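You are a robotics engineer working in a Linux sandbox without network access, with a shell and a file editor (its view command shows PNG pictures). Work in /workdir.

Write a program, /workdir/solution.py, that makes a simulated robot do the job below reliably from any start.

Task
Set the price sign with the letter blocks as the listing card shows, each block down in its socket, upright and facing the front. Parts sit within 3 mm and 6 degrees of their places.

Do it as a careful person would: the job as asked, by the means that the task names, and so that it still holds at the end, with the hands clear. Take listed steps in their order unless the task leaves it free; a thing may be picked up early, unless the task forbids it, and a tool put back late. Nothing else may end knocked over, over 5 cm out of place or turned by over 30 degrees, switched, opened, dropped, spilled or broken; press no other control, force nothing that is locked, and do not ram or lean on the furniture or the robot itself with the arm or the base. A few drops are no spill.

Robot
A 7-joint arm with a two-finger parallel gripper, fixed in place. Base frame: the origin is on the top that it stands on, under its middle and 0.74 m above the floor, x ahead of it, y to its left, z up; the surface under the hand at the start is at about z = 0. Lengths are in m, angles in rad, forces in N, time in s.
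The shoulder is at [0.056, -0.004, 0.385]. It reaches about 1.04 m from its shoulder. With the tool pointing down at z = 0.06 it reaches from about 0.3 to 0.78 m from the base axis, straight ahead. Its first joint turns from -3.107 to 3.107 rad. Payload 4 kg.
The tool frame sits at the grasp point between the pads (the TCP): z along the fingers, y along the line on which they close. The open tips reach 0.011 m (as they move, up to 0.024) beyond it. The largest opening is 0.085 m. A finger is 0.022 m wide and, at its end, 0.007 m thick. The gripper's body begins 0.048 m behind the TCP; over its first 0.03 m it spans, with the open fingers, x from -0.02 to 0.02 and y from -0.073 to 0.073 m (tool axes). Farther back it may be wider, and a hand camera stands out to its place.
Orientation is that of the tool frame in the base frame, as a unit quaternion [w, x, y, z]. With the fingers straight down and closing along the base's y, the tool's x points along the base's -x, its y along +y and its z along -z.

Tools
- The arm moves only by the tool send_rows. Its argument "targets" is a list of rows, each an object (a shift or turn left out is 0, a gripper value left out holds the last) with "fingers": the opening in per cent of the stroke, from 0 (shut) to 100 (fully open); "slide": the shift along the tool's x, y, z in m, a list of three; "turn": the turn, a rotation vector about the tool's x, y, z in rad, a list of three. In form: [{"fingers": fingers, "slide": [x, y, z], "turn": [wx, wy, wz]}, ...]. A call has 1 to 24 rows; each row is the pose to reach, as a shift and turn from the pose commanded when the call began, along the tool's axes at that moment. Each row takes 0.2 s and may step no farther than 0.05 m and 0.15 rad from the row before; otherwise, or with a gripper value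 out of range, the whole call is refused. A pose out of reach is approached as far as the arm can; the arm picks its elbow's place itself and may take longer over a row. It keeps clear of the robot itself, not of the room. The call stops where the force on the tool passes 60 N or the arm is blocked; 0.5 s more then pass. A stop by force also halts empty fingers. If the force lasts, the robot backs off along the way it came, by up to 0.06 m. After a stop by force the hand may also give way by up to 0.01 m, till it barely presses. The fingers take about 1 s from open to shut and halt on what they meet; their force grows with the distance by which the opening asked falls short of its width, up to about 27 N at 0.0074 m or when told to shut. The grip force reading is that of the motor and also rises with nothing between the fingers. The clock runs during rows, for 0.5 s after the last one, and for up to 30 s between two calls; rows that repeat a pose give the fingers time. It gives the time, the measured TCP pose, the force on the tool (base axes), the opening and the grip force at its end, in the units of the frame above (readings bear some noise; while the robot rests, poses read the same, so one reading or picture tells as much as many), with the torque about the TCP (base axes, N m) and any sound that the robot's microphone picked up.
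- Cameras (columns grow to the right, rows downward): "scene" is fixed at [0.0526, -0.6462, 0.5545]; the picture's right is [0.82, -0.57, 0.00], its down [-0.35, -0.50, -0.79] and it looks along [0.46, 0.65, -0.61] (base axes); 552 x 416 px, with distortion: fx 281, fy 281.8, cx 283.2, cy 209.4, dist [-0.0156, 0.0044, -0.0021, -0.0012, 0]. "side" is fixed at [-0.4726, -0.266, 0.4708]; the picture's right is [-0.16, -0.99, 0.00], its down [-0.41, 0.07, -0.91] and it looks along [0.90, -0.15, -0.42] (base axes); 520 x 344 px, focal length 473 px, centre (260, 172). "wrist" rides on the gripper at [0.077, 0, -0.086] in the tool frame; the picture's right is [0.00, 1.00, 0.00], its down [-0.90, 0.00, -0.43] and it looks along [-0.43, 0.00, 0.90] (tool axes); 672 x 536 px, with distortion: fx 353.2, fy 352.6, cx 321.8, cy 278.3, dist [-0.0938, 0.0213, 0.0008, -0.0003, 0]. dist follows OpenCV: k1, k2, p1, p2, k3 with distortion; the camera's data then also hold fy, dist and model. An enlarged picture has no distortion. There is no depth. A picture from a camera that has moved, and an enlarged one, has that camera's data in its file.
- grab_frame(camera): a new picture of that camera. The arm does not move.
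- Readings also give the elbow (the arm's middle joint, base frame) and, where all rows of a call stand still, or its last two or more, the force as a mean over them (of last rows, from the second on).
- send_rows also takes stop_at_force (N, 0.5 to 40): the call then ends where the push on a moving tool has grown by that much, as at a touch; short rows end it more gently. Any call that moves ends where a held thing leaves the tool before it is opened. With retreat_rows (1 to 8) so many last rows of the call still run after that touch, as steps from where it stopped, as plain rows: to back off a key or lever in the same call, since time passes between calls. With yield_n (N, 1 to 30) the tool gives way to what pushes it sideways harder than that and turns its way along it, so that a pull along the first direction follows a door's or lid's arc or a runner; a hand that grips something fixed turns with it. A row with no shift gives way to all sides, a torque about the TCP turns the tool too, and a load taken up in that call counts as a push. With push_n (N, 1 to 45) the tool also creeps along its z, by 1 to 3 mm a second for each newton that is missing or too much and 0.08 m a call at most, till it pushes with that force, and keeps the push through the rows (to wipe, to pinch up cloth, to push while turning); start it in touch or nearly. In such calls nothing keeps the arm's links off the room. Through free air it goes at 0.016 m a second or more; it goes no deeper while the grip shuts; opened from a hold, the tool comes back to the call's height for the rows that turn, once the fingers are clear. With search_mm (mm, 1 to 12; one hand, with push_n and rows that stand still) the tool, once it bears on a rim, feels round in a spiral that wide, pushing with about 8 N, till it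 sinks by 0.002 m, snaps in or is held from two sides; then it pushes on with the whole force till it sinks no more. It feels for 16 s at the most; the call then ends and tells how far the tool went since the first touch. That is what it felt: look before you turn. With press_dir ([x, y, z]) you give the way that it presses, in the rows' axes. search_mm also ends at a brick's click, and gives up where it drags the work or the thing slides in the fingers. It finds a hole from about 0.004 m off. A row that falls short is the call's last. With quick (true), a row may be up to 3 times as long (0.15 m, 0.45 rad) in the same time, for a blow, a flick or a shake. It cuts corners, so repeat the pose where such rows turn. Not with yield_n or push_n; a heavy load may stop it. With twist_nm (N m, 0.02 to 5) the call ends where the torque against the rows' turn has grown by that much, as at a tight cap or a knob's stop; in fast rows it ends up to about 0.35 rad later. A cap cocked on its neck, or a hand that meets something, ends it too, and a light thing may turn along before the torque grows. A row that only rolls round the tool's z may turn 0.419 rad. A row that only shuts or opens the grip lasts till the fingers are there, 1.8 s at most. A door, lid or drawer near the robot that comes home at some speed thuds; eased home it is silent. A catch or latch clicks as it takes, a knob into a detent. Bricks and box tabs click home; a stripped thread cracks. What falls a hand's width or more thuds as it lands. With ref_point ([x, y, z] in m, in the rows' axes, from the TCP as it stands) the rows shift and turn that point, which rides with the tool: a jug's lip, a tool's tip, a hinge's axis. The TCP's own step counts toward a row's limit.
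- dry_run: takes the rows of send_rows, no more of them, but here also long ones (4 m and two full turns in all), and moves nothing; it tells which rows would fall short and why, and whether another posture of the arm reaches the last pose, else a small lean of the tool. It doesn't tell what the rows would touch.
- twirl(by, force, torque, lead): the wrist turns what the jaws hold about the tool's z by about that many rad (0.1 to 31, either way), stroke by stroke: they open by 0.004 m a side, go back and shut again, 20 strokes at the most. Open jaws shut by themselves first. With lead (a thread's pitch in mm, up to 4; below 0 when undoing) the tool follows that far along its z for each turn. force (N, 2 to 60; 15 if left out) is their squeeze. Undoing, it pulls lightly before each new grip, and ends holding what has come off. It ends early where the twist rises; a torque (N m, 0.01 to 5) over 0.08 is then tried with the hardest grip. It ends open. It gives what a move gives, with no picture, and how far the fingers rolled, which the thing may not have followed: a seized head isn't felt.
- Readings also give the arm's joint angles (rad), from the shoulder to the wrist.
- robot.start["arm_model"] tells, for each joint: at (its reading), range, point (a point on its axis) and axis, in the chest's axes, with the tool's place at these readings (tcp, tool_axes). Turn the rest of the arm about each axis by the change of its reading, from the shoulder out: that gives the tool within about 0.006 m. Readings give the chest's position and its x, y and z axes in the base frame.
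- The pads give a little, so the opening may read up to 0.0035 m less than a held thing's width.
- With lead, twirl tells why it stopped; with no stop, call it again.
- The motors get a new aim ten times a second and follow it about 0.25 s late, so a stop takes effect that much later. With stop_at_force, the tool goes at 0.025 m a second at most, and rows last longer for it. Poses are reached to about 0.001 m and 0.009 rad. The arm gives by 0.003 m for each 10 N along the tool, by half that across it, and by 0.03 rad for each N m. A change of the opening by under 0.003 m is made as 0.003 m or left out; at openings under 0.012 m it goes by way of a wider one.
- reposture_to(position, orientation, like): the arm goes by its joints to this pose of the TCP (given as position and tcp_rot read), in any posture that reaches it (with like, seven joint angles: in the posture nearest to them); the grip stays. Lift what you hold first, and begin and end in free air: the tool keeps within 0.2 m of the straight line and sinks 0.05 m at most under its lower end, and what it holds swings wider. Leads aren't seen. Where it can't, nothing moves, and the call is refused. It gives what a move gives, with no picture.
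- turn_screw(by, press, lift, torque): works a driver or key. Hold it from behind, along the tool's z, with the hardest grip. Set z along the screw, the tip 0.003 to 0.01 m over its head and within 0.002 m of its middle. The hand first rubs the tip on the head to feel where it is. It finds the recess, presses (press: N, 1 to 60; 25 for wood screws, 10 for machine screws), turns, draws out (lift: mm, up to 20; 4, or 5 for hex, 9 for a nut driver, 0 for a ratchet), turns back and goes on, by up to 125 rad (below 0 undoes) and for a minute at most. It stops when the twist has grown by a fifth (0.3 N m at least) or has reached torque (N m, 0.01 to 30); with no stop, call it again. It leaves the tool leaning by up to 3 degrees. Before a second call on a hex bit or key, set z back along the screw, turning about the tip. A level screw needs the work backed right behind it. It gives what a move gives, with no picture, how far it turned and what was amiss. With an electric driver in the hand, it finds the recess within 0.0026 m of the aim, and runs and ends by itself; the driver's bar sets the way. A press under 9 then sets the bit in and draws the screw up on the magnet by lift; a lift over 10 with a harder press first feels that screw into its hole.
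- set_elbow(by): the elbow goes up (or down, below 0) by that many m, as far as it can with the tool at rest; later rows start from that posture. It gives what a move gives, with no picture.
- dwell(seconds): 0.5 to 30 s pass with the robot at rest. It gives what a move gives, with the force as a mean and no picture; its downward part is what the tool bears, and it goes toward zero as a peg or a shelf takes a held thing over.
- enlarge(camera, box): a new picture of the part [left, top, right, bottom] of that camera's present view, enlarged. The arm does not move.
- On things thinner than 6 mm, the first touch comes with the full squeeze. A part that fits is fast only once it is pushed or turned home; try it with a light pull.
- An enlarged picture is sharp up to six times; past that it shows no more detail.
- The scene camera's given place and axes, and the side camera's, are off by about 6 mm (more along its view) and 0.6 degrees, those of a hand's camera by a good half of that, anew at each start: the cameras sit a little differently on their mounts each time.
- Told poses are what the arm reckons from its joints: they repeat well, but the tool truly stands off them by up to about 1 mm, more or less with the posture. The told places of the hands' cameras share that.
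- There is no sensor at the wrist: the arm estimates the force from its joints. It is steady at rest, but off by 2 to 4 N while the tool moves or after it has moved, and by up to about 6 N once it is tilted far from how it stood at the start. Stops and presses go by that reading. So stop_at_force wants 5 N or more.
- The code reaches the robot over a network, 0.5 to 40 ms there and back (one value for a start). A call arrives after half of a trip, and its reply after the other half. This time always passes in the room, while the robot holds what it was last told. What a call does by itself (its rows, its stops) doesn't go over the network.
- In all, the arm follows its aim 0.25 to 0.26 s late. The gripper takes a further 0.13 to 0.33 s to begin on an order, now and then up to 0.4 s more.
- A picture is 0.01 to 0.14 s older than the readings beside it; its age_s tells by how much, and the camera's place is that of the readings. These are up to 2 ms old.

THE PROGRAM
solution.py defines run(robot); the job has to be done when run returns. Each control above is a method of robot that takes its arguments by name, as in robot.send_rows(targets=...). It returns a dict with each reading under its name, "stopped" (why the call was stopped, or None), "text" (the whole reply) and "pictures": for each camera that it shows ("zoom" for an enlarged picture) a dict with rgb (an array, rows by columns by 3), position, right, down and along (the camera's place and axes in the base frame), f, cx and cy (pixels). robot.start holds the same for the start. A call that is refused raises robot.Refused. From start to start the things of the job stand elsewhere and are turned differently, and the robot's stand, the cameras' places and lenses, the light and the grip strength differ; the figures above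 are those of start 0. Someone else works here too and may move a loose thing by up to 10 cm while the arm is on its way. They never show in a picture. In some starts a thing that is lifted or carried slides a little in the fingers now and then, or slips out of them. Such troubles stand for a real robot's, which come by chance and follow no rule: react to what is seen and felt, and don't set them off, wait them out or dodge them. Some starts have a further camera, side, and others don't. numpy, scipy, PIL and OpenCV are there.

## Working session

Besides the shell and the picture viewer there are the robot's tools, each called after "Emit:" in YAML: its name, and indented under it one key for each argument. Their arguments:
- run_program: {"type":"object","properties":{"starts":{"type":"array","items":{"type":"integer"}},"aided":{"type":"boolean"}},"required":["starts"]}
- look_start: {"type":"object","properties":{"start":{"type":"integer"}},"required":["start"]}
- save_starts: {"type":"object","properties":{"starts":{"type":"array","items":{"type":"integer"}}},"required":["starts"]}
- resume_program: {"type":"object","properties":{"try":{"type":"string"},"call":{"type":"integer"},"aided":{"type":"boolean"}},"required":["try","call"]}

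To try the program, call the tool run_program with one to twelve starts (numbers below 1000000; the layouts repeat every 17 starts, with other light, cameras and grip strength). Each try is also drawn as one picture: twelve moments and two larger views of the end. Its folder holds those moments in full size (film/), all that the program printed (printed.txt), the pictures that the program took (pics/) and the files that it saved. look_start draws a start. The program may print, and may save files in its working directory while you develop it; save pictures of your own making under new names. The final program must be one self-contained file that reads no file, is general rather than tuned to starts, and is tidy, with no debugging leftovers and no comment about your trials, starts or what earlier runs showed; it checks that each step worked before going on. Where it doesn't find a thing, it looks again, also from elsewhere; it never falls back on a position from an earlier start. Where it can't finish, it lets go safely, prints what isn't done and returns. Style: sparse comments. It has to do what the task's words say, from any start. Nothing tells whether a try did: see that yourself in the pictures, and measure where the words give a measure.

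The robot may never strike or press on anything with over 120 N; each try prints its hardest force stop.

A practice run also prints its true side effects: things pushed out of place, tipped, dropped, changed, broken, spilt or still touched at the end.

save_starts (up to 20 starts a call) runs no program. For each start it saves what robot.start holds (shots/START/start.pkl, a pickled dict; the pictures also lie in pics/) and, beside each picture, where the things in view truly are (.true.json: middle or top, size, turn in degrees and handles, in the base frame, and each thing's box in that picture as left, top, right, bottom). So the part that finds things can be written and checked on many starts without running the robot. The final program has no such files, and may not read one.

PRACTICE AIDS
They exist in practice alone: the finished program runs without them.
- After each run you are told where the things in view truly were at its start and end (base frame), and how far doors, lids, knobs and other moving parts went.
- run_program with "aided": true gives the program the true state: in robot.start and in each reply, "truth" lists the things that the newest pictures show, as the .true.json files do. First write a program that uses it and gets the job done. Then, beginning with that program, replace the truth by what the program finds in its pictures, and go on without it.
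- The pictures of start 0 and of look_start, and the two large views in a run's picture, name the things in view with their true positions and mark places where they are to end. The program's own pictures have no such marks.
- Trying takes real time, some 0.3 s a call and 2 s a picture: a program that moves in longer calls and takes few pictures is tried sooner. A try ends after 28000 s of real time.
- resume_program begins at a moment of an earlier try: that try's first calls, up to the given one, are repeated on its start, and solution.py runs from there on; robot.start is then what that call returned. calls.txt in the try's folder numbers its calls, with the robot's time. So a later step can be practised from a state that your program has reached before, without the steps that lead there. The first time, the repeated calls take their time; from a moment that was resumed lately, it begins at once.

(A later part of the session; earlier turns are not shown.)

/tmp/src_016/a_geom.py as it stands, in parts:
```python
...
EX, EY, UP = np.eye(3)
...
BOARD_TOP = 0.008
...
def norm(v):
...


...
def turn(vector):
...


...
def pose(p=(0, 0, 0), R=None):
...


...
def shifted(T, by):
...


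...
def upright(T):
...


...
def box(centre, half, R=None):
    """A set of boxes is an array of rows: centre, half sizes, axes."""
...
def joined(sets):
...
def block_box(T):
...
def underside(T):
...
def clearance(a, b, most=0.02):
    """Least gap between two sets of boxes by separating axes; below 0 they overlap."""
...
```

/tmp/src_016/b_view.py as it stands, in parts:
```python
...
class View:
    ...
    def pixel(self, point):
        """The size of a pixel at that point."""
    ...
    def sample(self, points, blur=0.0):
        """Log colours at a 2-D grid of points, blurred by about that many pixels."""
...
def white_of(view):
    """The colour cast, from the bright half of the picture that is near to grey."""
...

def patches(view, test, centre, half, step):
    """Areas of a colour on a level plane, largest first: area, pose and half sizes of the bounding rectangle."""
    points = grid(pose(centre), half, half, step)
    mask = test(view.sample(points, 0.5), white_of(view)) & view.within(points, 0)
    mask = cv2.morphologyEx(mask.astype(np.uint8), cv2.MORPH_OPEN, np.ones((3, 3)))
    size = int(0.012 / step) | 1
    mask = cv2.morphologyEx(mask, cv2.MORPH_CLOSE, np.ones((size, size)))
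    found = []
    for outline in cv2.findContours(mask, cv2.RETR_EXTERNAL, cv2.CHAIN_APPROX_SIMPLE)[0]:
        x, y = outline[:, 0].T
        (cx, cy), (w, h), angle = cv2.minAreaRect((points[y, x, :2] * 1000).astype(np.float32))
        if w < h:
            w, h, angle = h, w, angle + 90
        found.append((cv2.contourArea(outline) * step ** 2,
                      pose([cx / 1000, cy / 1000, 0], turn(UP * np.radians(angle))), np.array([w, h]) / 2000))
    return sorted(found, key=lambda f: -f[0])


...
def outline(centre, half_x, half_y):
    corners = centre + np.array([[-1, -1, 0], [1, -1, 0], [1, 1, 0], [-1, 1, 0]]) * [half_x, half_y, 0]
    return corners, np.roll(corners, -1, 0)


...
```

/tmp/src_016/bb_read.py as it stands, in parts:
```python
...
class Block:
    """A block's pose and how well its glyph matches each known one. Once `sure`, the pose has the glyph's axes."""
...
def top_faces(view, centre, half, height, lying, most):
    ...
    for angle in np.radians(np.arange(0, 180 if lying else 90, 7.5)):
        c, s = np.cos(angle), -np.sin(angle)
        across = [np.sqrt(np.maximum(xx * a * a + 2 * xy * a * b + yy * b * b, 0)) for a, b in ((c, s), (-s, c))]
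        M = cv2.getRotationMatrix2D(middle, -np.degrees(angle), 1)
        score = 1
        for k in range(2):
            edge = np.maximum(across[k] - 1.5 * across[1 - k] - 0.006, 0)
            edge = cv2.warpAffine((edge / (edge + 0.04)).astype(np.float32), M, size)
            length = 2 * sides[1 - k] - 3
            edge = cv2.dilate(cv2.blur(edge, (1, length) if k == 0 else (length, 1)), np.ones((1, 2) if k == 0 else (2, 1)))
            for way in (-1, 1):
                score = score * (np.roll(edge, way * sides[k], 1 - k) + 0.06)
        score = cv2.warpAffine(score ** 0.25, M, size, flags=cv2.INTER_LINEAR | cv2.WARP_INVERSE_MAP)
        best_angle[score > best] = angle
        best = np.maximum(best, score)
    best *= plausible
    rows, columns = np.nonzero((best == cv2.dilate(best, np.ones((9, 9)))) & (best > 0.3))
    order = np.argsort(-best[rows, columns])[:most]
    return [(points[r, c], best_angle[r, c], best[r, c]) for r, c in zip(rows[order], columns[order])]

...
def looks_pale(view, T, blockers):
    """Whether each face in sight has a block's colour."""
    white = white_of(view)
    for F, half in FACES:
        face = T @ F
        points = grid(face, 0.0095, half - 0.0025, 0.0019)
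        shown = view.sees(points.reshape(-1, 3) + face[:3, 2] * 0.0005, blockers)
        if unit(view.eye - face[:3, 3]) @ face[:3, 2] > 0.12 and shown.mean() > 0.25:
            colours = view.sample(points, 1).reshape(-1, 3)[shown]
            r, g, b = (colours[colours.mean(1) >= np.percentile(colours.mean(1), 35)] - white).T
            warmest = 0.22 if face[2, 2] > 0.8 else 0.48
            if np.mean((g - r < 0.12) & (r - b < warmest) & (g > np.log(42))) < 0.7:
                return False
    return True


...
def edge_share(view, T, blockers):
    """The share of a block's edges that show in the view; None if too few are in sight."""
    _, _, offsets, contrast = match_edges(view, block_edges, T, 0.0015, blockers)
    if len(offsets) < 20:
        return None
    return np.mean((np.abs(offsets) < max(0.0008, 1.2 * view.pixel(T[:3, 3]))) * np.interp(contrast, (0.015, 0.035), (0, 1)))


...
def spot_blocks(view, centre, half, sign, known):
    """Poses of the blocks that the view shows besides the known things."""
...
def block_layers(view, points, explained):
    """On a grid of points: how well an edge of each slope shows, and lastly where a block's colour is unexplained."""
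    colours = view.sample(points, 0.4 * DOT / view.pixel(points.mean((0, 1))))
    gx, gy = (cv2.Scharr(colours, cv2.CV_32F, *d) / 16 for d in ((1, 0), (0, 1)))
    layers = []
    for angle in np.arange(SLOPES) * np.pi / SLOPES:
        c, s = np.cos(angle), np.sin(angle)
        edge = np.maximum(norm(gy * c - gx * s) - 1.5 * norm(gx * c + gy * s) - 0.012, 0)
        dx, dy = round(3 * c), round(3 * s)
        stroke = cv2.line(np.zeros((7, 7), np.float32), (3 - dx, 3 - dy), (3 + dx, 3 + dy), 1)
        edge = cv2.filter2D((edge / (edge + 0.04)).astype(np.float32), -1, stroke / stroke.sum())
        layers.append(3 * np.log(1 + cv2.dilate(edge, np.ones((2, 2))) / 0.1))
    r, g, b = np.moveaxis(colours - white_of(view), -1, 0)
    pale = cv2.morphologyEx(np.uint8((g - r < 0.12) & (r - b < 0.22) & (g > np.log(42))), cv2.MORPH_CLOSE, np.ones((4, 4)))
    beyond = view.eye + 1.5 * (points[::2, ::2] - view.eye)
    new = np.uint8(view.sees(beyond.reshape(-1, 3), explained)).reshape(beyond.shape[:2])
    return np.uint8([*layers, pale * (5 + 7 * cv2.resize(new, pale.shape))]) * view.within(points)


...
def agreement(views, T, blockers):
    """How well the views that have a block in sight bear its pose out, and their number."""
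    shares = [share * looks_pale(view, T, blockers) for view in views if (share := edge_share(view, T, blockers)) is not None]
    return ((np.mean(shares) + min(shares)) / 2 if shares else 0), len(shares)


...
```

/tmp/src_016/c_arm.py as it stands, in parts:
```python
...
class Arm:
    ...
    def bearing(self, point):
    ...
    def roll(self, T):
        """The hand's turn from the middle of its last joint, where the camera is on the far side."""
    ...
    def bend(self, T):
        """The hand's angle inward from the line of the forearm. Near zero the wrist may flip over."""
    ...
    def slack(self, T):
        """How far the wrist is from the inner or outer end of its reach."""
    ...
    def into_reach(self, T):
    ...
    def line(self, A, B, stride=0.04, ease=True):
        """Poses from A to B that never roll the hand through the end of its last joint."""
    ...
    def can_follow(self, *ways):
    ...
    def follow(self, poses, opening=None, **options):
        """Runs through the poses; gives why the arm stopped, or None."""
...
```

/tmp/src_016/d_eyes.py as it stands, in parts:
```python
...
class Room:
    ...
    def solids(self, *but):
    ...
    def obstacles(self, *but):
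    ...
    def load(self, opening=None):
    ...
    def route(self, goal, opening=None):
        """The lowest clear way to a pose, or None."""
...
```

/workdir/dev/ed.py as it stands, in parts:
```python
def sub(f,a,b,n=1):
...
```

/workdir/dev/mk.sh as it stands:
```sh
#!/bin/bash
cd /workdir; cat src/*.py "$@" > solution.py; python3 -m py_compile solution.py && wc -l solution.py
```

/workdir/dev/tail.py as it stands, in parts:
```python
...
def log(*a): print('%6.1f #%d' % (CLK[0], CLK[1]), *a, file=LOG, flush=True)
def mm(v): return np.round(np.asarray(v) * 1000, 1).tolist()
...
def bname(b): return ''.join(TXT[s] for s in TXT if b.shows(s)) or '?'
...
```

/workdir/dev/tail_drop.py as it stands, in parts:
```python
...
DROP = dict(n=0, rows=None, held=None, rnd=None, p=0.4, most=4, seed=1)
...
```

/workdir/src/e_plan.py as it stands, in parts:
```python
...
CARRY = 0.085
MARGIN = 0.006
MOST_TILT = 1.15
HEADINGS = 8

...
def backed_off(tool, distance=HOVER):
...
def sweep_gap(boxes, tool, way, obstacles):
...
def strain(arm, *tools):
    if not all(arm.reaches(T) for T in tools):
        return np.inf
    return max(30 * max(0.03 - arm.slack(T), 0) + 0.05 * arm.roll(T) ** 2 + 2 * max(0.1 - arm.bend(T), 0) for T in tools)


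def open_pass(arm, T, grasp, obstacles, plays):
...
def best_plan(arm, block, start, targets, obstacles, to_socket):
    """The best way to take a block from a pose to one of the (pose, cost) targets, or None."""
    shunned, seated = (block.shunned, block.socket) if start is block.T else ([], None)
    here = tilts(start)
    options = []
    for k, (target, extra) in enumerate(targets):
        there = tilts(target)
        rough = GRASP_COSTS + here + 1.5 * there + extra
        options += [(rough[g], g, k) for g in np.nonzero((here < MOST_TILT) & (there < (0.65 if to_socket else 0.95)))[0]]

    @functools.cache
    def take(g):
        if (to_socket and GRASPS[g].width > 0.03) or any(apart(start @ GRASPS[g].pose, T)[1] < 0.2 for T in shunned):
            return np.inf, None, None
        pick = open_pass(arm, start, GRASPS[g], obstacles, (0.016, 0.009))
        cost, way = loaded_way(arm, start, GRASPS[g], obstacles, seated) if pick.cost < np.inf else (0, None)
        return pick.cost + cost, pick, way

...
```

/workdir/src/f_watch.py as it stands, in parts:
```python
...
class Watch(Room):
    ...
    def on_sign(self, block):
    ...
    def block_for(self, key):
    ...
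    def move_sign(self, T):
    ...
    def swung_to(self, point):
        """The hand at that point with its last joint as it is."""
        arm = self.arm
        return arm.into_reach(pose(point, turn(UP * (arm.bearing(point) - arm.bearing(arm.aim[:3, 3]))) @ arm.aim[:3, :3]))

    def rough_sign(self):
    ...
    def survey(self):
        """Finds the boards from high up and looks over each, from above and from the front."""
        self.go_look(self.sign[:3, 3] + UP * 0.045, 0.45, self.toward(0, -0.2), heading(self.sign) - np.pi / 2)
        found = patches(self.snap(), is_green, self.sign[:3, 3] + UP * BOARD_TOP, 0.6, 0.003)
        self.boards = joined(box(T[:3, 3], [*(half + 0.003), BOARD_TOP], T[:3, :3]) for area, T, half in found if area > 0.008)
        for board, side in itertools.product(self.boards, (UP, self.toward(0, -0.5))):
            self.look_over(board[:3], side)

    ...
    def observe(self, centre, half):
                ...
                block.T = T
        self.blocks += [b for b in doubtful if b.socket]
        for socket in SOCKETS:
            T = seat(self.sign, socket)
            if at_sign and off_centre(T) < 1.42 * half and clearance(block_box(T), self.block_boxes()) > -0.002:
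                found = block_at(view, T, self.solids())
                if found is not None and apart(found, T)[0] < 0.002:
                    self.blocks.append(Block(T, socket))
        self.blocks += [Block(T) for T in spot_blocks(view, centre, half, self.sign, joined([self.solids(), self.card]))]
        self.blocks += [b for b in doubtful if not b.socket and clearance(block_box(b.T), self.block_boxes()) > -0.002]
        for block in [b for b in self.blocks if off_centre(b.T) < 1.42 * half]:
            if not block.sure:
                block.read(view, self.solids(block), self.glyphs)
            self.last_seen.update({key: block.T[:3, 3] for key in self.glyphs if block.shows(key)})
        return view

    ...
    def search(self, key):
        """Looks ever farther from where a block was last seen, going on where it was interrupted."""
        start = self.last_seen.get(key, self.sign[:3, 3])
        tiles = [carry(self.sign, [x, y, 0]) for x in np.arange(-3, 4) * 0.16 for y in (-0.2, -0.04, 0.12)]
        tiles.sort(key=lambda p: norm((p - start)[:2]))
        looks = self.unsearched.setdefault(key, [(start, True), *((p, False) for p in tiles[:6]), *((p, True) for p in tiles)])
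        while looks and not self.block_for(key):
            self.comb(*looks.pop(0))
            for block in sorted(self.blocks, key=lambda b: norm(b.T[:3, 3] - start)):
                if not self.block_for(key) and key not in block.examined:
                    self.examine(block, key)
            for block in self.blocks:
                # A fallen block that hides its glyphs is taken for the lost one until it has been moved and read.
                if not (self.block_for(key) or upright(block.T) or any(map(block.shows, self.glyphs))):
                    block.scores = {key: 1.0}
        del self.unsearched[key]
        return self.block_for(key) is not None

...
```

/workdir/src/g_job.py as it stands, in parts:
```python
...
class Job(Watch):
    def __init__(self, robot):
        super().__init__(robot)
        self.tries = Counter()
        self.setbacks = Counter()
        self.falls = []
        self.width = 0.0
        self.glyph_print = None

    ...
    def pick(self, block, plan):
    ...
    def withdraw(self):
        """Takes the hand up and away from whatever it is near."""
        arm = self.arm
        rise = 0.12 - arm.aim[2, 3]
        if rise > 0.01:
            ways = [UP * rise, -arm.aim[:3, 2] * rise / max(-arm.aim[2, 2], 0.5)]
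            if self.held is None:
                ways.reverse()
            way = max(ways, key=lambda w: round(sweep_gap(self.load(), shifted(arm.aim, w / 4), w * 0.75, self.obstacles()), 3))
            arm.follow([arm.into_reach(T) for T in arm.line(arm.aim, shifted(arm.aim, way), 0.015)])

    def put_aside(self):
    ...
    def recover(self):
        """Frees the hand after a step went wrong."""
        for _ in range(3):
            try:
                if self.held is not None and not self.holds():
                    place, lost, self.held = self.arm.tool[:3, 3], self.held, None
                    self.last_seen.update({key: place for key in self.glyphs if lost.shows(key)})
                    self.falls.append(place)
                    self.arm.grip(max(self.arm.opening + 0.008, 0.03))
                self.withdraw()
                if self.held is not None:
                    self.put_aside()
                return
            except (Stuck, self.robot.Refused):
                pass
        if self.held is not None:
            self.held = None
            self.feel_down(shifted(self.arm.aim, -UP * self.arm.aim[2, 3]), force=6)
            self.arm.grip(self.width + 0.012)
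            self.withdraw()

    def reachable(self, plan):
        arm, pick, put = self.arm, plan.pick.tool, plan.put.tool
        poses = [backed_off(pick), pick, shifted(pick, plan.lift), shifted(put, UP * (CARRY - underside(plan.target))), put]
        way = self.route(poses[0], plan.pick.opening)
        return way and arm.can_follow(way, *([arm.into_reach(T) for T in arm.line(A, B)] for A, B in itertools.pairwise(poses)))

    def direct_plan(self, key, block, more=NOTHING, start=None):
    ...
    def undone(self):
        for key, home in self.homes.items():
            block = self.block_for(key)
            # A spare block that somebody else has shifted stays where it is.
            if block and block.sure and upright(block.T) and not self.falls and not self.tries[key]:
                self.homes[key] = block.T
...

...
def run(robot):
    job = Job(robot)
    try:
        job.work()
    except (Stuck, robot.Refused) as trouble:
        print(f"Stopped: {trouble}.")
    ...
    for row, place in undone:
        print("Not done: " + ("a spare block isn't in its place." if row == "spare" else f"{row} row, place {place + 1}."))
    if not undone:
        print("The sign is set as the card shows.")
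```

```bash
cd /workdir && cp -r src /tmp/src_018 && PYTHONPATH=dev python3 - <<'E'
from ed import *
sub('bb_read.py','''            length = 2 * sides[1 - k] - 3
            edge = cv2.dilate(cv2.blur(edge, (1, length) if k == 0 else (length, 1)), np.ones((1, 2) if k == 0 else (2, 1)))
''','''            length = 2 * sides[1 - k] - 3
            edge = cv2.blur(edge, (1, length) if k == 0 else (length, 1))
            edge = cv2.dilate(edge, np.ones((1, 2) if k == 0 else (2, 1)))
''')
sub('bb_read.py','''    return np.mean((np.abs(offsets) < max(0.0008, 1.2 * view.pixel(T[:3, 3]))) * np.interp(contrast, (0.015, 0.035), (0, 1)))
''','''    near = np.abs(offsets) < max(0.0008, 1.2 * view.pixel(T[:3, 3]))
    return np.mean(near * np.interp(contrast, (0.015, 0.035), (0, 1)))
''')
sub('bb_read.py','''    r, g, b = np.moveaxis(colours - white_of(view), -1, 0)
    pale = cv2.morphologyEx(np.uint8((g - r < 0.12) & (r - b < 0.22) & (g > np.log(42))), cv2.MORPH_CLOSE, np.ones((4, 4)))
''','''    pale = cv2.morphologyEx(np.uint8(is_pale(colours, white_of(view))), cv2.MORPH_CLOSE, np.ones((4, 4)))
''')
sub('bb_read.py','''            r, g, b = (colours[colours.mean(1) >= np.percentile(colours.mean(1), 35)] - white).T
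            warmest = 0.22 if face[2, 2] > 0.8 else 0.48
            if np.mean((g - r < 0.12) & (r - b < warmest) & (g > np.log(42))) < 0.7:
''','''            unprinted = colours[colours.mean(1) >= np.percentile(colours.mean(1), 35)]
            if is_pale(unprinted, white, 0.22 if face[2, 2] > 0.8 else 0.48).mean() < 0.7:
''')
sub('b_view.py','''def patches(view''','''def is_pale(colours, white, warmest=0.22):
    r, g, b = np.moveaxis(colours - white, -1, 0)
    return (g - r < 0.12) & (r - b < warmest) & (g > np.log(42))


def patches(view''')
sub('bb_read.py','''    shares = [share * looks_pale(view, T, blockers) for view in views if (share := edge_share(view, T, blockers)) is not None]
''','''    shares = [share * looks_pale(view, T, blockers) for view in views
              if (share := edge_share(view, T, blockers)) is not None]
''')
sub('e_plan.py','''    return max(30 * max(0.03 - arm.slack(T), 0) + 0.05 * arm.roll(T) ** 2 + 2 * max(0.1 - arm.bend(T), 0) for T in tools)
''','''    return max(30 * max(0.03 - arm.slack(T), 0) + 0.05 * arm.roll(T) ** 2 + 2 * max(0.1 - arm.bend(T), 0)
               for T in tools)
''')
sub('e_plan.py','''        options += [(rough[g], g, k) for g in np.nonzero((here < MOST_TILT) & (there < (0.65 if to_socket else 0.95)))[0]]
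''','''        steep = (here < PICK_TILT) & (there < (SOCKET_TILT if to_socket else TABLE_TILT))
        options += [(rough[g], g, k) for g in np.flatnonzero(steep)]
''')
sub('e_plan.py','MOST_TILT = 1.15\n','PICK_TILT, TABLE_TILT, SOCKET_TILT = 1.15, 0.95, 0.65\n')
sub('f_watch.py','''        return arm.into_reach(pose(point, turn(UP * (arm.bearing(point) - arm.bearing(arm.aim[:3, 3]))) @ arm.aim[:3, :3]))
''','''        swing = arm.bearing(point) - arm.bearing(arm.aim[:3, 3])
        return arm.into_reach(pose(point, turn(UP * swing) @ arm.aim[:3, :3]))
''')
sub('f_watch.py','''        self.boards = joined(box(T[:3, 3], [*(half + 0.003), BOARD_TOP], T[:3, :3]) for area, T, half in found if area > 0.008)
''','''        self.boards = joined(box(T[:3, 3], [*(half + 0.003), BOARD_TOP], T[:3, :3])
                             for area, T, half in found if area > 0.008)
''')
sub('f_watch.py','''        self.blocks += [Block(T) for T in spot_blocks(view, centre, half, self.sign, joined([self.solids(), self.card]))]
''','''        self.blocks += map(Block, spot_blocks(view, centre, half, self.sign, joined([self.solids(), self.card])))
''')
sub('f_watch.py','''        looks = self.unsearched.setdefault(key, [(start, True), *((p, False) for p in tiles[:6]), *((p, True) for p in tiles)])
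''','''        glances = [(p, False) for p in tiles[:6]]
        looks = self.unsearched.setdefault(key, [(start, True), *glances, *((p, True) for p in tiles)])
''')
sub('g_job.py','''            way = max(ways, key=lambda w: round(sweep_gap(self.load(), shifted(arm.aim, w / 4), w * 0.75, self.obstacles()), 3))
            arm.follow([arm.into_reach(T) for T in arm.line(arm.aim, shifted(arm.aim, way), 0.015)])
''','''            gaps = [sweep_gap(self.load(), shifted(arm.aim, way / 4), way * 0.75, self.obstacles()) for way in ways]
            way = ways[np.argmax(np.round(gaps, 3))]
            arm.follow([arm.into_reach(T) for T in arm.line(arm.aim, shifted(arm.aim, way), 0.015)])
''')
sub('g_job.py','''        poses = [backed_off(pick), pick, shifted(pick, plan.lift), shifted(put, UP * (CARRY - underside(plan.target))), put]
        way = self.route(poses[0], plan.pick.opening)
        return way and arm.can_follow(way, *([arm.into_reach(T) for T in arm.line(A, B)] for A, B in itertools.pairwise(poses)))
''','''        over_put = shifted(put, UP * (CARRY - underside(plan.target)))
        poses = [backed_off(pick), pick, shifted(pick, plan.lift), over_put, put]
        legs = [[arm.into_reach(T) for T in arm.line(A, B)] for A, B in itertools.pairwise(poses)]
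        way = self.route(poses[0], plan.pick.opening)
        return way and arm.can_follow(way, *legs)
''')
sub('g_job.py','''        print("Not done: " + ("a spare block isn't in its place." if row == "spare" else f"{row} row, place {place + 1}."))
''','''        print("Not done: a spare block is not back." if row == "spare" else f"Not done: {row} row, place {place + 1}.")
''')
sub('g_job.py','for key, home in self.homes.items():','for key in self.homes:')
sub('b_view.py','''    for outline in cv2.findContours(mask, cv2.RETR_EXTERNAL, cv2.CHAIN_APPROX_SIMPLE)[0]:
        x, y = outline[:, 0].T''','''    for contour in cv2.findContours(mask, cv2.RETR_EXTERNAL, cv2.CHAIN_APPROX_SIMPLE)[0]:
        x, y = contour[:, 0].T''')
sub('b_view.py','cv2.contourArea(outline)','cv2.contourArea(contour)')
sub('b_view.py','''    corners = centre + np.array([[-1, -1, 0], [1, -1, 0], [1, 1, 0], [-1, 1, 0]]) * [half_x, half_y, 0]
    return corners, np.roll(corners, -1, 0)''','''    starts = centre + np.array([[-1, -1, 0], [1, -1, 0], [1, 1, 0], [-1, 1, 0]]) * [half_x, half_y, 0]
    return starts, np.roll(starts, -1, 0)''')
sub('g_job.py','except (Stuck, self.robot.Refused)','except self.troubles',3)
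sub('g_job.py','except (Stuck, robot.Refused)','except job.troubles')
sub('g_job.py','''        self.tries = Counter()
''','''        self.troubles = (Stuck, robot.Refused, ValueError, cv2.error)
        self.tries = Counter()
''')
E
dev/mk.sh; awk 'length>120{print FILENAME":"FNR": "$0}' src/*.py; grep -n MOST_TILT src/*.py dev/*.py
cat > dev/tail_cams.py <<'E'

_run2 = run
def run(robot):
    class Less:
        def __init__(s, r):
            s.r = r; s.Refused = r.Refused; s.start = dict(r.start)
            gone = ('side',) if int(abs(r.start['position'][1]) * 1e4) % 2 else ('side', 'scene')
            s.start['pictures'] = {k: v for k, v in r.start['pictures'].items() if k not in gone}; print('without', gone)
        def __getattr__(s, k): return getattr(s.r, k)
    _run2(Less(robot))
E
dev/mk.sh dev/tail.py dev/tail_cams.py
```

```text
1910 solution.py
dev/t_rot2.py:9:if len(sys.argv)>1: solution.MOST_TILT=float(sys.argv[1])
2046 solution.py
```

Emit:
run_program:
  starts: [85,102,47,48,49,50,52,53,54,61,67,70]
  aided: true

```text
start 85: the simulator could not run this start; take another

start 102: the program ran to its end; ended at 413 s after 273 calls; force stops 0; side effects: none; picture: runs/019_start102/film.png
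truly, at the start (base frame, m): price sign base middle [0.308, -0.373, 0.022], turned -42.0 degrees; letter j block middle [0.166, -0.142, 0.027], turned -39.0 degrees; letter a block middle [0.469, -0.446, 0.027], turned -43.0 degrees; letter c block middle [0.557, -0.441, 0.027], turned -131.0 degrees; letter k block middle [0.253, -0.139, 0.027], turned -42.0 degrees; letter e block middle [0.078, -0.145, 0.027], turned -133.0 degrees; letter t block middle [0.474, -0.534, 0.027], turned -41.0 degrees; letter x block middle [0.562, -0.528, 0.027], turned -43.0 degrees; letter s block middle [0.163, -0.055, 0.027], turned -45.0 degrees; dollar sign block middle [0.168, -0.23, 0.027], turned -134.0 degrees; digit one block middle [0.603, -0.482, 0.027], turned -133.0 degrees; digit eight block middle [0.428, -0.493, 0.027], turned -43.0 degrees; letter r block middle [0.211, -0.185, 0.027], turned -135.0 degrees; letter m block middle [0.123, -0.188, 0.027], turned -45.0 degrees; first block board middle [0.166, -0.142, 0.004], turned -43.0 degrees; digit five block middle [0.208, -0.097, 0.027], turned -46.0 degrees
truly, at the end (base frame, m): price sign base middle [0.308, -0.373, 0.022], turned -42.0 degrees; letter j block middle [0.275, -0.298, 0.051], turned -42.0 degrees; letter a block middle [0.297, -0.318, 0.051], turned -42.0 degrees; letter c block middle [0.32, -0.338, 0.051], turned -41.0 degrees; letter k block middle [0.342, -0.358, 0.051], turned -42.0 degrees; letter e block middle [0.364, -0.378, 0.051], turned -41.0 degrees; letter t block middle [0.386, -0.398, 0.051], turned -41.0 degrees; letter x block middle [0.23, -0.349, 0.029], turned -42.0 degrees; letter s block middle [0.253, -0.369, 0.029], turned -42.0 degrees; dollar sign block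 middle [0.297, -0.409, 0.029], turned -42.0 degrees; digit one block middle [0.319, -0.429, 0.029], turned -42.0 degrees; digit eight block middle [0.341, -0.448, 0.029], turned -42.0 degrees; letter d block middle [0.51, -0.4, 0.027], turned 47.0 degrees; letter r block middle [0.211, -0.185, 0.027], turned -135.0 degrees; digit three block middle [0.515, -0.487, 0.027], turned 51.0 degrees; second block board middle [0.515, -0.487, 0.004], turned -42.0 degrees
without ('side', 'scene')
The sign is set as the card shows.

start 47: the program ran to its end; ended at 364 s after 249 calls; force stops 0; side effects: none; picture: runs/019_start47/film.png
truly, at the start (base frame, m): price sign base middle [0.482, 0.012, 0.022], turned 5.0 degrees; letter j block middle [0.239, 0.011, 0.027], turned 5.0 degrees; letter a block middle [0.674, -0.002, 0.027], turned 7.0 degrees; letter c block middle [0.726, 0.069, 0.027], turned -82.0 degrees; letter k block middle [0.3, 0.074, 0.027], turned 2.0 degrees; letter e block middle [0.178, -0.052, 0.027], turned -89.0 degrees; letter t block middle [0.744, -0.054, 0.027], turned 8.0 degrees; letter x block middle [0.796, 0.016, 0.027], turned 7.0 degrees; letter s block middle [0.176, 0.071, 0.027], turned -1.0 degrees; dollar sign block middle [0.302, -0.05, 0.027], turned -90.0 degrees; digit one block middle [0.788, 0.077, 0.027], turned -83.0 degrees; digit eight block middle [0.682, -0.063, 0.027], turned 6.0 degrees; listing card middle [0.448, 0.304, 0.133], turned -6.0 degrees; digit five block middle [0.238, 0.073, 0.027], turned -1.0 degrees; letter r block middle [0.301, 0.012, 0.027], turned -90.0 degrees; letter d block middle [0.665, 0.06, 0.027], turned 96.0 degrees
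truly, at the end (base frame, m): price sign base middle [0.482, 0.012, 0.022], turned 5.0 degrees; letter j block middle [0.405, 0.039, 0.051], turned 5.0 degrees; letter a block middle [0.434, 0.042, 0.051], turned 5.0 degrees; letter c block middle [0.465, 0.045, 0.051], turned 5.0 degrees; letter k block middle [0.494, 0.047, 0.051], turned 5.0 degrees; letter e block middle [0.524, 0.05, 0.051], turned 5.0 degrees; letter t block middle [0.554, 0.052, 0.051], turned 5.0 degrees; letter x block middle [0.41, -0.028, 0.029], turned 6.0 degrees; letter s block middle [0.44, -0.026, 0.029], turned 6.0 degrees; dollar sign block middle [0.5, -0.021, 0.029], turned 5.0 degrees; digit one block middle [0.53, -0.018, 0.029], turned 5.0 degrees; digit eight block middle [0.56, -0.015, 0.029], turned 6.0 degrees; letter r block middle [0.301, 0.012, 0.027], turned -90.0 degrees; letter d block middle [0.665, 0.06, 0.027], turned 96.0 degrees; letter m block middle [0.24, -0.051, 0.027], turned -1.0 degrees; digit three block middle [0.735, 0.007, 0.027], turned 100.0 degrees
without ('side', 'scene')
The sign is set as the card shows.

start 48: the program ran to its end; ended at 362 s after 242 calls; force stops 0; side effects: none; picture: runs/019_start48/film.png
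truly, at the start (base frame, m): price sign base middle [0.491, -0.018, 0.022], turned -3.0 degrees; letter j block middle [0.228, 0.007, 0.027], turned 2.0 degrees; letter a block middle [0.66, 0.003, 0.027], turned -9.0 degrees; letter c block middle [0.73, 0.056, 0.027], turned -97.0 degrees; letter k block middle [0.291, 0.067, 0.027], turned -1.0 degrees; letter e block middle [0.164, -0.054, 0.027], turned -92.0 degrees; letter t block middle [0.713, -0.067, 0.027], turned -8.0 degrees; letter x block middle [0.783, -0.014, 0.027], turned -9.0 degrees; letter s block middle [0.167, 0.07, 0.027], turned -4.0 degrees; dollar sign block middle [0.288, -0.057, 0.027], turned -93.0 degrees; digit one block middle [0.792, 0.047, 0.027], turned -99.0 degrees; digit eight block middle [0.652, -0.059, 0.027], turned -9.0 degrees; letter m block middle [0.226, -0.055, 0.027], turned -4.0 degrees; letter r block middle [0.29, 0.005, 0.027], turned -93.0 degrees; first block board middle [0.228, 0.007, 0.004], turned -2.0 degrees; digit two block middle [0.166, 0.008, 0.027], turned 0.0 degrees
truly, at the end (base frame, m): price sign base middle [0.491, -0.018, 0.022], turned -3.0 degrees; letter j block middle [0.418, 0.019, 0.051], turned -3.0 degrees; letter a block middle [0.448, 0.018, 0.051], turned -4.0 degrees; letter c block middle [0.478, 0.016, 0.051], turned -3.0 degrees; letter k block middle [0.508, 0.015, 0.051], turned -3.0 degrees; letter e block middle [0.538, 0.013, 0.051], turned -4.0 degrees; letter t block middle [0.568, 0.012, 0.051], turned -3.0 degrees; letter x block middle [0.414, -0.049, 0.029], turned -3.0 degrees; letter s block middle [0.444, -0.05, 0.029], turned -3.0 degrees; dollar sign block middle [0.505, -0.053, 0.029], turned -3.0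 degrees; digit one block middle [0.534, -0.055, 0.029], turned -3.0 degrees; digit eight block middle [0.565, -0.057, 0.029], turned -3.0 degrees; letter r block middle [0.29, 0.005, 0.027], turned -93.0 degrees; letter d block middle [0.669, 0.064, 0.027], turned 80.0 degrees; digit three block middle [0.722, -0.006, 0.027], turned 84.0 degrees; second block board middle [0.722, -0.006, 0.004], turned -8.0 degrees
without ('side',)
The sign is set as the card shows.

start 49: the program ran to its end; ended at 385 s after 252 calls; force stops 0; side effects: none; picture: runs/019_start49/film.png
truly, at the start (base frame, m): price sign base middle [0.475, 0.017, 0.022], turned -9.0 degrees; letter j block middle [0.24, 0.02, 0.027], turned 7.0 degrees; letter a block middle [0.658, 0.017, 0.027], turned -8.0 degrees; letter c block middle [0.727, 0.072, 0.027], turned -96.0 degrees; letter k block middle [0.298, 0.086, 0.027], turned 4.0 degrees; letter e block middle [0.182, -0.045, 0.027], turned -87.0 degrees; letter t block middle [0.713, -0.051, 0.027], turned -7.0 degrees; letter x block middle [0.781, 0.003, 0.027], turned -8.0 degrees; letter s block middle [0.175, 0.079, 0.027], turned 1.0 degrees; dollar sign block middle [0.305, -0.038, 0.027], turned -88.0 degrees; digit one block middle [0.788, 0.065, 0.027], turned -98.0 degrees; digit eight block middle [0.651, -0.044, 0.027], turned -8.0 degrees; listing card middle [0.519, 0.303, 0.133], turned 0.0 degrees; letter r block middle [0.302, 0.024, 0.027], turned -88.0 degrees; digit five block middle [0.236, 0.082, 0.027], turned 1.0 degrees; letter d block middle [0.665, 0.079, 0.027], turned 81.0 degrees
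truly, at the end (base frame, m): price sign base middle [0.476, 0.017, 0.022], turned -9.0 degrees; letter j block middle [0.407, 0.063, 0.051], turned -10.0 degrees; letter a block middle [0.437, 0.058, 0.051], turned -9.0 degrees; letter c block middle [0.467, 0.053, 0.051], turned -9.0 degrees; letter k block middle [0.496, 0.048, 0.051], turned -9.0 degrees; letter e block middle [0.526, 0.043, 0.051], turned -10.0 degrees; letter t block middle [0.555, 0.039, 0.051], turned -10.0 degrees; letter x block middle [0.397, -0.005, 0.029], turned -9.0 degrees; letter s block middle [0.426, -0.009, 0.029], turned -10.0 degrees; dollar sign block middle [0.485, -0.019, 0.029], turned -9.0 degrees; digit one block middle [0.514, -0.024, 0.029], turned -9.0 degrees; digit eight block middle [0.545, -0.028, 0.029], turned -9.0 degrees; letter r block middle [0.302, 0.024, 0.027], turned -88.0 degrees; letter d block middle [0.665, 0.079, 0.027], turned 81.0 degrees; letter m block middle [0.244, -0.042, 0.027], turned 1.0 degrees; first block board middle [0.24, 0.02, 0.004], turned 3.0 degrees
without ('side', 'scene')
The sign is set as the card shows.

start 50: the program ran to its end; ended at 394 s after 268 calls; force stops 0; side effects: none; picture: runs/019_start50/film.png
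truly, at the start (base frame, m): price sign base middle [0.478, -0.005, 0.022], turned -5.0 degrees; letter j block middle [0.235, 0.021, 0.027], turned 5.0 degrees; letter a block middle [0.668, 0.016, 0.027], turned -1.0 degrees; letter c block middle [0.73, 0.078, 0.027], turned -90.0 degrees; letter k block middle [0.296, 0.084, 0.027], turned 2.0 degrees; letter e block middle [0.174, -0.042, 0.027], turned -89.0 degrees; letter t block middle [0.73, -0.046, 0.027], turned 0.0 degrees; letter x block middle [0.792, 0.016, 0.027], turned -1.0 degrees; letter s block middle [0.172, 0.082, 0.027], turned -1.0 degrees; dollar sign block middle [0.298, -0.04, 0.027], turned -90.0 degrees; digit one block middle [0.792, 0.078, 0.027], turned -91.0 degrees; digit eight block middle [0.668, -0.046, 0.027], turned -2.0 degrees; listing card middle [0.503, 0.29, 0.133], turned 2.0 degrees; letter r block middle [0.297, 0.022, 0.027], turned -91.0 degrees; digit five block middle [0.234, 0.083, 0.027], turned -2.0 degrees; letter d block middle [0.668, 0.078, 0.027], turned 88.0 degrees
truly, at the end (base frame, m): price sign base middle [0.478, -0.005, 0.022], turned -5.0 degrees; letter j block middle [0.406, 0.035, 0.051], turned -5.0 degrees; letter a block middle [0.436, 0.032, 0.051], turned -5.0 degrees; letter c block middle [0.466, 0.03, 0.051], turned -3.0 degrees; letter k block middle [0.496, 0.028, 0.051], turned -4.0 degrees; letter e block middle [0.526, 0.025, 0.051], turned -4.0 degrees; letter t block middle [0.555, 0.023, 0.051], turned -5.0 degrees; letter x block middle [0.4, -0.033, 0.029], turned -5.0 degrees; letter s block middle [0.431, -0.035, 0.029], turned -4.0 degrees; dollar sign block middle [0.49, -0.041, 0.029], turned -6.0 degrees;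 digit one block middle [0.52, -0.043, 0.029], turned -5.0 degrees; digit eight block middle [0.549, -0.045, 0.029], turned -5.0 degrees; letter r block middle [0.297, 0.022, 0.027], turned -91.0 degrees; letter d block middle [0.668, 0.078, 0.027], turned 88.0 degrees; letter m block middle [0.236, -0.041, 0.027], turned -1.0 degrees; digit three block middle [0.73, 0.016, 0.027], turned 92.0 degrees
without ('side', 'scene')
Looking again: the block is not between the fingers.
Looking again: the block is no longer where it was.
The sign is set as the card shows.

start 52: the program ran to its end; ended at 361 s after 242 calls; force stops 0; side effects: none; picture: runs/019_start52/film.png
truly, at the start (base frame, m): price sign base middle [0.484, -0.001, 0.022], turned 12.0 degrees; letter j block middle [0.235, 0.011, 0.027], turned -2.0 degrees; letter a block middle [0.653, 0.023, 0.027], turned -2.0 degrees; letter c block middle [0.715, 0.085, 0.027], turned -90.0 degrees; letter k block middle [0.303, 0.066, 0.027], turned -5.0 degrees; letter e block middle [0.167, -0.044, 0.027], turned -96.0 degrees; letter t block middle [0.715, -0.039, 0.027], turned 0.0 degrees; letter x block middle [0.777, 0.023, 0.027], turned -1.0 degrees; letter s block middle [0.18, 0.079, 0.027], turned -8.0 degrees; dollar sign block middle [0.29, -0.057, 0.027], turned -97.0 degrees; digit one block middle [0.777, 0.085, 0.027], turned -91.0 degrees; digit eight block middle [0.653, -0.039, 0.027], turned -2.0 degrees; listing card middle [0.529, 0.291, 0.133], turned -3.0 degrees; digit five block middle [0.242, 0.073, 0.027], turned -9.0 degrees; letter r block middle [0.297, 0.005, 0.027], turned -98.0 degrees; first block board middle [0.235, 0.011, 0.004],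 turned -6.0 degrees
truly, at the end (base frame, m): price sign base middle [0.484, -0.001, 0.022], turned 12.0 degrees; letter j block middle [0.404, 0.016, 0.051], turned 11.0 degrees; letter a block middle [0.433, 0.023, 0.051], turned 12.0 degrees; letter c block middle [0.462, 0.028, 0.051], turned 12.0 degrees; letter k block middle [0.492, 0.035, 0.051], turned 12.0 degrees; letter e block middle [0.522, 0.041, 0.051], turned 12.0 degrees; letter t block middle [0.55, 0.048, 0.051], turned 11.0 degrees; letter x block middle [0.418, -0.05, 0.029], turned 12.0 degrees; letter s block middle [0.448, -0.044, 0.029], turned 12.0 degrees; dollar sign block middle [0.505, -0.031, 0.029], turned 12.0 degrees; digit one block middle [0.535, -0.025, 0.029], turned 11.0 degrees; digit eight block middle [0.564, -0.019, 0.029], turned 12.0 degrees; letter r block middle [0.297, 0.005, 0.027], turned -98.0 degrees; letter d block middle [0.653, 0.085, 0.027], turned 88.0 degrees; digit three block middle [0.715, 0.023, 0.027], turned 92.0 degrees; second block board middle [0.715, 0.023, 0.004], turned 0.0 degrees
without ('side', 'scene')
The sign is set as the card shows.

start 53: the program ran to its end; ended at 377 s after 254 calls; force stops 0; side effects: none; picture: runs/019_start53/film.png
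truly, at the start (base frame, m): price sign base middle [0.474, -0.02, 0.022], turned -1.0 degrees; letter j block middle [0.224, 0.017, 0.027], turned 9.0 degrees; letter a block middle [0.666, 0.01, 0.027], turned 3.0 degrees; letter c block middle [0.724, 0.076, 0.027], turned -85.0 degrees; letter k block middle [0.281, 0.084, 0.027], turned 6.0 degrees; letter e block middle [0.168, -0.05, 0.027], turned -85.0 degrees; letter t block middle [0.733, -0.048, 0.027], turned 4.0 degrees; letter x block middle [0.79, 0.019, 0.027], turned 3.0 degrees; letter s block middle [0.157, 0.073, 0.027], turned 3.0 degrees; dollar sign block middle [0.291, -0.04, 0.027], turned -86.0 degrees; digit one block middle [0.785, 0.081, 0.027], turned -87.0 degrees; digit eight block middle [0.671, -0.052, 0.027], turned 3.0 degrees; digit three block middle [0.728, 0.014, 0.027], turned 96.0 degrees; letter l block middle [0.795, -0.043, 0.027], turned 1.0 degrees; second block board middle [0.728, 0.014, 0.004], turned 4.0 degrees; letter d block middle [0.662, 0.071, 0.027], turned 92.0 degrees
truly, at the end (base frame, m): price sign base middle [0.474, -0.02, 0.022], turned -1.0 degrees; letter j block middle [0.4, 0.014, 0.051], turned -1.0 degrees; letter a block middle [0.43, 0.015, 0.051], turned -1.0 degrees; letter c block middle [0.459, 0.013, 0.051], turned 0.0 degrees; letter k block middle [0.489, 0.014, 0.051], turned -1.0 degrees; letter e block middle [0.52, 0.012, 0.051], turned -1.0 degrees; letter t block middle [0.549, 0.012, 0.051], turned 0.0 degrees; letter x block middle [0.399, -0.054, 0.029], turned -1.0 degrees; letter s block middle [0.428, -0.053, 0.029], turned -1.0 degrees; dollar sign block middle [0.489, -0.055, 0.029], turned -2.0 degrees; digit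 one block middle [0.518, -0.056, 0.029], turned -1.0 degrees; digit eight block middle [0.548, -0.056, 0.029], turned -1.0 degrees; letter r block middle [0.286, 0.022, 0.027], turned -87.0 degrees; letter d block middle [0.662, 0.071, 0.027], turned 92.0 degrees; letter m block middle [0.23, -0.045, 0.027], turned 3.0 degrees; digit three block middle [0.728, 0.014, 0.027], turned 96.0 degrees
without ('side', 'scene')
The sign is set as the card shows.

start 54: the program ran to its end; ended at 400 s after 260 calls; force stops 0; side effects: none; picture: runs/019_start54/film.png
truly, at the start (base frame, m): price sign base middle [0.484, -0.02, 0.022], turned 9.0 degrees; letter j block middle [0.245, 0.023, 0.027], turned 4.0 degrees; letter a block middle [0.664, 0.02, 0.027], turned -2.0 degrees; letter c block middle [0.726, 0.081, 0.027], turned -90.0 degrees; letter k block middle [0.307, 0.085, 0.027], turned 1.0 degrees; letter e block middle [0.183, -0.039, 0.027], turned -90.0 degrees; letter t block middle [0.725, -0.043, 0.027], turned 0.0 degrees; letter x block middle [0.788, 0.019, 0.027], turned -2.0 degrees; letter s block middle [0.183, 0.085, 0.027], turned -2.0 degrees; dollar sign block middle [0.307, -0.039, 0.027], turned -91.0 degrees; digit one block middle [0.788, 0.081, 0.027], turned -92.0 degrees; digit eight block middle [0.663, -0.042, 0.027], turned -2.0 degrees; digit three block middle [0.726, 0.019, 0.027], turned 92.0 degrees; letter l block middle [0.787, -0.043, 0.027], turned -4.0 degrees; letter r block middle [0.307, 0.023, 0.027], turned -92.0 degrees; letter d block middle [0.664, 0.082, 0.027], turned 88.0 degrees
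truly, at the end (base frame, m): price sign base middle [0.484, -0.02, 0.022], turned 9.0 degrees; letter j block middle [0.404, 0.002, 0.051], turned 9.0 degrees; letter a block middle [0.435, 0.006, 0.051], turned 10.0 degrees; letter c block middle [0.463, 0.011, 0.051], turned 10.0 degrees; letter k block middle [0.494, 0.017, 0.051], turned 9.0 degrees; letter e block middle [0.523, 0.021, 0.051], turned 9.0 degrees; letter t block middle [0.552, 0.026, 0.051], turned 9.0 degrees; letter x block middle [0.416, -0.065, 0.029], turned 9.0 degrees; letter s block middle [0.446, -0.06, 0.029], turned 9.0 degrees; dollar sign block middle [0.505, -0.051, 0.029], turned 9.0 degrees; digit one block middle [0.534, -0.046, 0.029], turned 9.0 degrees; digit eight block middle [0.563, -0.041, 0.029], turned 9.0 degrees; letter r block middle [0.307, 0.023, 0.027], turned -92.0 degrees; letter d block middle [0.664, 0.082, 0.027], turned 88.0 degrees; letter m block middle [0.245, -0.039, 0.027], turned -2.0 degrees; digit three block middle [0.726, 0.019, 0.027], turned 92.0 degrees
without ('side',)
Looking again: the block is not between the fingers.
Looking again: the block is no longer where it was.
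The sign is set as the card shows.

start 61: the program ran to its end; ended at 377 s after 254 calls; force stops 0; side effects: none; picture: runs/019_start61/film.png
truly, at the start (base frame, m): price sign base middle [0.466, -0.009, 0.022], turned 2.0 degrees; letter j block middle [0.23, 0.014, 0.027], turned -1.0 degrees; letter a block middle [0.663, 0.008, 0.027], turned 0.0 degrees; letter c block middle [0.723, 0.071, 0.027], turned -88.0 degrees; letter k block middle [0.297, 0.071, 0.027], turned -4.0 degrees; letter e block middle [0.163, -0.042, 0.027], turned -95.0 degrees; letter t block middle [0.726, -0.053, 0.027], turned 1.0 degrees; letter x block middle [0.786, 0.011, 0.027], turned 0.0 degrees; letter s block middle [0.173, 0.081, 0.027], turned -7.0 degrees; dollar sign block middle [0.287, -0.052, 0.027], turned -96.0 degrees; digit one block middle [0.785, 0.073, 0.027], turned -90.0 degrees; digit eight block middle [0.664, -0.054, 0.027], turned -1.0 degrees; letter d block middle [0.661, 0.07, 0.027], turned 89.0 degrees; letter r block middle [0.292, 0.009, 0.027], turned -96.0 degrees; digit three block middle [0.725, 0.009, 0.027], turned 93.0 degrees; second block board middle [0.725, 0.009, 0.004], turned 1.0 degrees
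truly, at the end (base frame, m): price sign base middle [0.466, -0.008, 0.022], turned 3.0 degrees; letter j block middle [0.39, 0.023, 0.051], turned 3.0 degrees; letter a block middle [0.42, 0.024, 0.051], turned 3.0 degrees; letter c block middle [0.449, 0.025, 0.051], turned 3.0 degrees; letter k block middle [0.48, 0.027, 0.051], turned 3.0 degrees; letter e block middle [0.51, 0.028, 0.051], turned 3.0 degrees; letter t block middle [0.539, 0.029, 0.051], turned 2.0 degrees; letter x block middle [0.392, -0.045, 0.029], turned 2.0 degrees; letter s block middle [0.423, -0.045, 0.029], turned 2.0 degrees; dollar sign block middle [0.483, -0.042, 0.029], turned 3.0 degrees; digit one block middle [0.513, -0.04, 0.029], turned 2.0 degrees; digit eight block middle [0.542, -0.039, 0.029], turned 2.0 degrees; letter r block middle [0.292, 0.009, 0.027], turned -96.0 degrees; letter d block middle [0.661, 0.07, 0.027], turned 89.0 degrees; letter m block middle [0.225, -0.047, 0.027], turned -7.0 degrees; digit three block middle [0.725, 0.009, 0.027], turned 93.0 degrees
without ('side', 'scene')
Looking again: the arm stopped on its way (stopped in row 16: the held thing left the tool; the commanded pose is now the measured one).
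The sign is set as the card shows.

start 67: the program ran to its end; ended at 358 s after 243 calls; force stops 0; side effects: none; picture: runs/019_start67/film.png
truly, at the start (base frame, m): price sign base middle [0.478, -0.005, 0.022], turned -5.0 degrees; letter j block middle [0.235, 0.021, 0.027], turned 5.0 degrees; letter a block middle [0.668, 0.016, 0.027], turned -1.0 degrees; letter c block middle [0.73, 0.078, 0.027], turned -90.0 degrees; letter k block middle [0.296, 0.084, 0.027], turned 2.0 degrees; letter e block middle [0.174, -0.042, 0.027], turned -89.0 degrees; letter t block middle [0.73, -0.046, 0.027], turned 0.0 degrees; letter x block middle [0.792, 0.016, 0.027], turned -1.0 degrees; letter s block middle [0.172, 0.082, 0.027], turned -1.0 degrees; dollar sign block middle [0.298, -0.04, 0.027], turned -90.0 degrees; digit one block middle [0.792, 0.078, 0.027], turned -91.0 degrees; digit eight block middle [0.668, -0.046, 0.027], turned -2.0 degrees; letter d block middle [0.668, 0.078, 0.027], turned 88.0 degrees; digit three block middle [0.73, 0.016, 0.027], turned 92.0 degrees; second block board middle [0.73, 0.016, 0.004], turned 0.0 degrees; letter l block middle [0.792, -0.046, 0.027], turned -4.0 degrees
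truly, at the end (base frame, m): price sign base middle [0.478, -0.005, 0.022], turned -5.0 degrees; letter j block middle [0.406, 0.034, 0.051], turned -5.0 degrees; letter a block middle [0.436, 0.032, 0.051], turned -5.0 degrees; letter c block middle [0.465, 0.029, 0.051], turned -4.0 degrees; letter k block middle [0.496, 0.027, 0.051], turned -4.0 degrees; letter e block middle [0.525, 0.024, 0.051], turned -5.0 degrees; letter t block middle [0.555, 0.022, 0.051], turned -5.0 degrees; letter x block middle [0.401, -0.033, 0.029], turned -4.0 degrees; letter s block middle [0.431, -0.036, 0.029], turned -4.0 degrees; dollar sign block middle [0.49, -0.04, 0.029], turned -4.0 degrees; digit one block middle [0.52, -0.043, 0.029], turned -4.0 degrees; digit eight block middle [0.55, -0.045, 0.029], turned -5.0 degrees; letter r block middle [0.297, 0.022, 0.027], turned -91.0 degrees; letter d block middle [0.668, 0.078, 0.027], turned 88.0 degrees; letter m block middle [0.236, -0.041, 0.027], turned -1.0 degrees; digit three block middle [0.73, 0.016, 0.027], turned 92.0 degrees
without ('side',)
The sign is set as the card shows.

start 70: the program ran to its end; ended at 363 s after 244 calls; force stops 0; side effects: none; picture: runs/019_start70/film.png
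truly, at the start (base frame, m): price sign base middle [0.474, -0.02, 0.022], turned -1.0 degrees; letter j block middle [0.224, 0.017, 0.027], turned 9.0 degrees; letter a block middle [0.666, 0.01, 0.027], turned 3.0 degrees; letter c block middle [0.724, 0.076, 0.027], turned -85.0 degrees; letter k block middle [0.281, 0.084, 0.027], turned 6.0 degrees; letter e block middle [0.168, -0.05, 0.027], turned -85.0 degrees; letter t block middle [0.733, -0.048, 0.027], turned 4.0 degrees; letter x block middle [0.79, 0.019, 0.027], turned 3.0 degrees; letter s block middle [0.157, 0.073, 0.027], turned 3.0 degrees; dollar sign block middle [0.291, -0.04, 0.027], turned -86.0 degrees; digit one block middle [0.785, 0.081, 0.027], turned -87.0 degrees; digit eight block middle [0.671, -0.052, 0.027], turned 3.0 degrees; letter m block middle [0.23, -0.045, 0.027], turned 3.0 degrees; letter r block middle [0.286, 0.022, 0.027], turned -87.0 degrees; first block board middle [0.224, 0.017, 0.004], turned 5.0 degrees; digit two block middle [0.163, 0.011, 0.027], turned 6.0 degrees
truly, at the end (base frame, m): price sign base middle [0.474, -0.02, 0.022], turned -1.0 degrees; letter j block middle [0.4, 0.015, 0.051], turned 0.0 degrees; letter a block middle [0.429, 0.015, 0.051], turned -1.0 degrees; letter c block middle [0.459, 0.014, 0.051], turned 0.0 degrees; letter k block middle [0.49, 0.013, 0.051], turned -1.0 degrees; letter e block middle [0.52, 0.012, 0.051], turned -1.0 degrees; letter t block middle [0.549, 0.013, 0.051], turned -1.0 degrees; letter x block middle [0.398, -0.053, 0.029], turned -1.0 degrees; letter s block middle [0.429, -0.054, 0.029], turned -1.0 degrees; dollar sign block middle [0.489, -0.054, 0.029], turned -1.0 degrees; digit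 one block middle [0.519, -0.055, 0.029], turned -1.0 degrees; digit eight block middle [0.549, -0.056, 0.029], turned -1.0 degrees; letter r block middle [0.286, 0.022, 0.027], turned -87.0 degrees; letter d block middle [0.662, 0.071, 0.027], turned 92.0 degrees; letter m block middle [0.23, -0.045, 0.027], turned 3.0 degrees; digit three block middle [0.728, 0.014, 0.027], turned 96.0 degrees
without ('side',)
The sign is set as the card shows.
```

```bash
cd /workdir
cat > dev/tail_move.py <<'E'

import random
MV = dict(rnd=None, picks=0, inserts=0)
def _rnd(job):
    if MV['rnd'] is None:
        MV['rnd'] = r = random.Random(int(abs(job.robot.start['position'][1]) * 1e4) + 7)
        MV['block'] = r.sample(range(1, 11), 2); MV['sign'] = r.sample(range(1, 11), 2)
    return MV['rnd']
_hd = Job.handle
def handle(self, key):
    r = _rnd(self); b = self.block_for(key); MV['picks'] += 1
    if MV['picks'] in MV['block'] and b.sure and upright(b.T) and not self.on_sign(b):
        for _ in range(50):
            a, d = r.uniform(0, 6.3), r.uniform(0.05, 0.1)
            T = pose(b.T[:3, 3] + turn(UP * a) @ EX * d, turn(UP * r.uniform(-.4, .4)) @ b.T[:3, :3])
            if clearance(block_box(T), joined([self.solids(b), self.card])) > 0.012 and 0.2 < norm(T[:2, 3]) < 0.8:
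                log('MOVE block', bname(b), mm(b.T[:3, 3]), 'believed', mm(T[:3, 3])); b.T = T; self.last_seen[key] = T[:3, 3]; break
    return _hd(self, key)
Job.handle = handle
_in = Job.insert
def insert(self, socket, opening):
    r = _rnd(self); MV['inserts'] += 1
    if MV['inserts'] in MV['sign']:
        d = np.array([r.uniform(-.025, .025), r.choice((-1, 1)) * r.uniform(.02, .09), 0])
        log('MOVE sign', mm(d)); self.move_sign(self.sign @ pose(d, turn(UP * r.uniform(-.2, .2))))
    return _in(self, socket, opening)
Job.insert = insert
DROP.update(p=0.3, most=3, seed=5)
E
dev/mk.sh dev/tail.py dev/tail_drop.py dev/tail_move.py
```

```text
2090 solution.py
```

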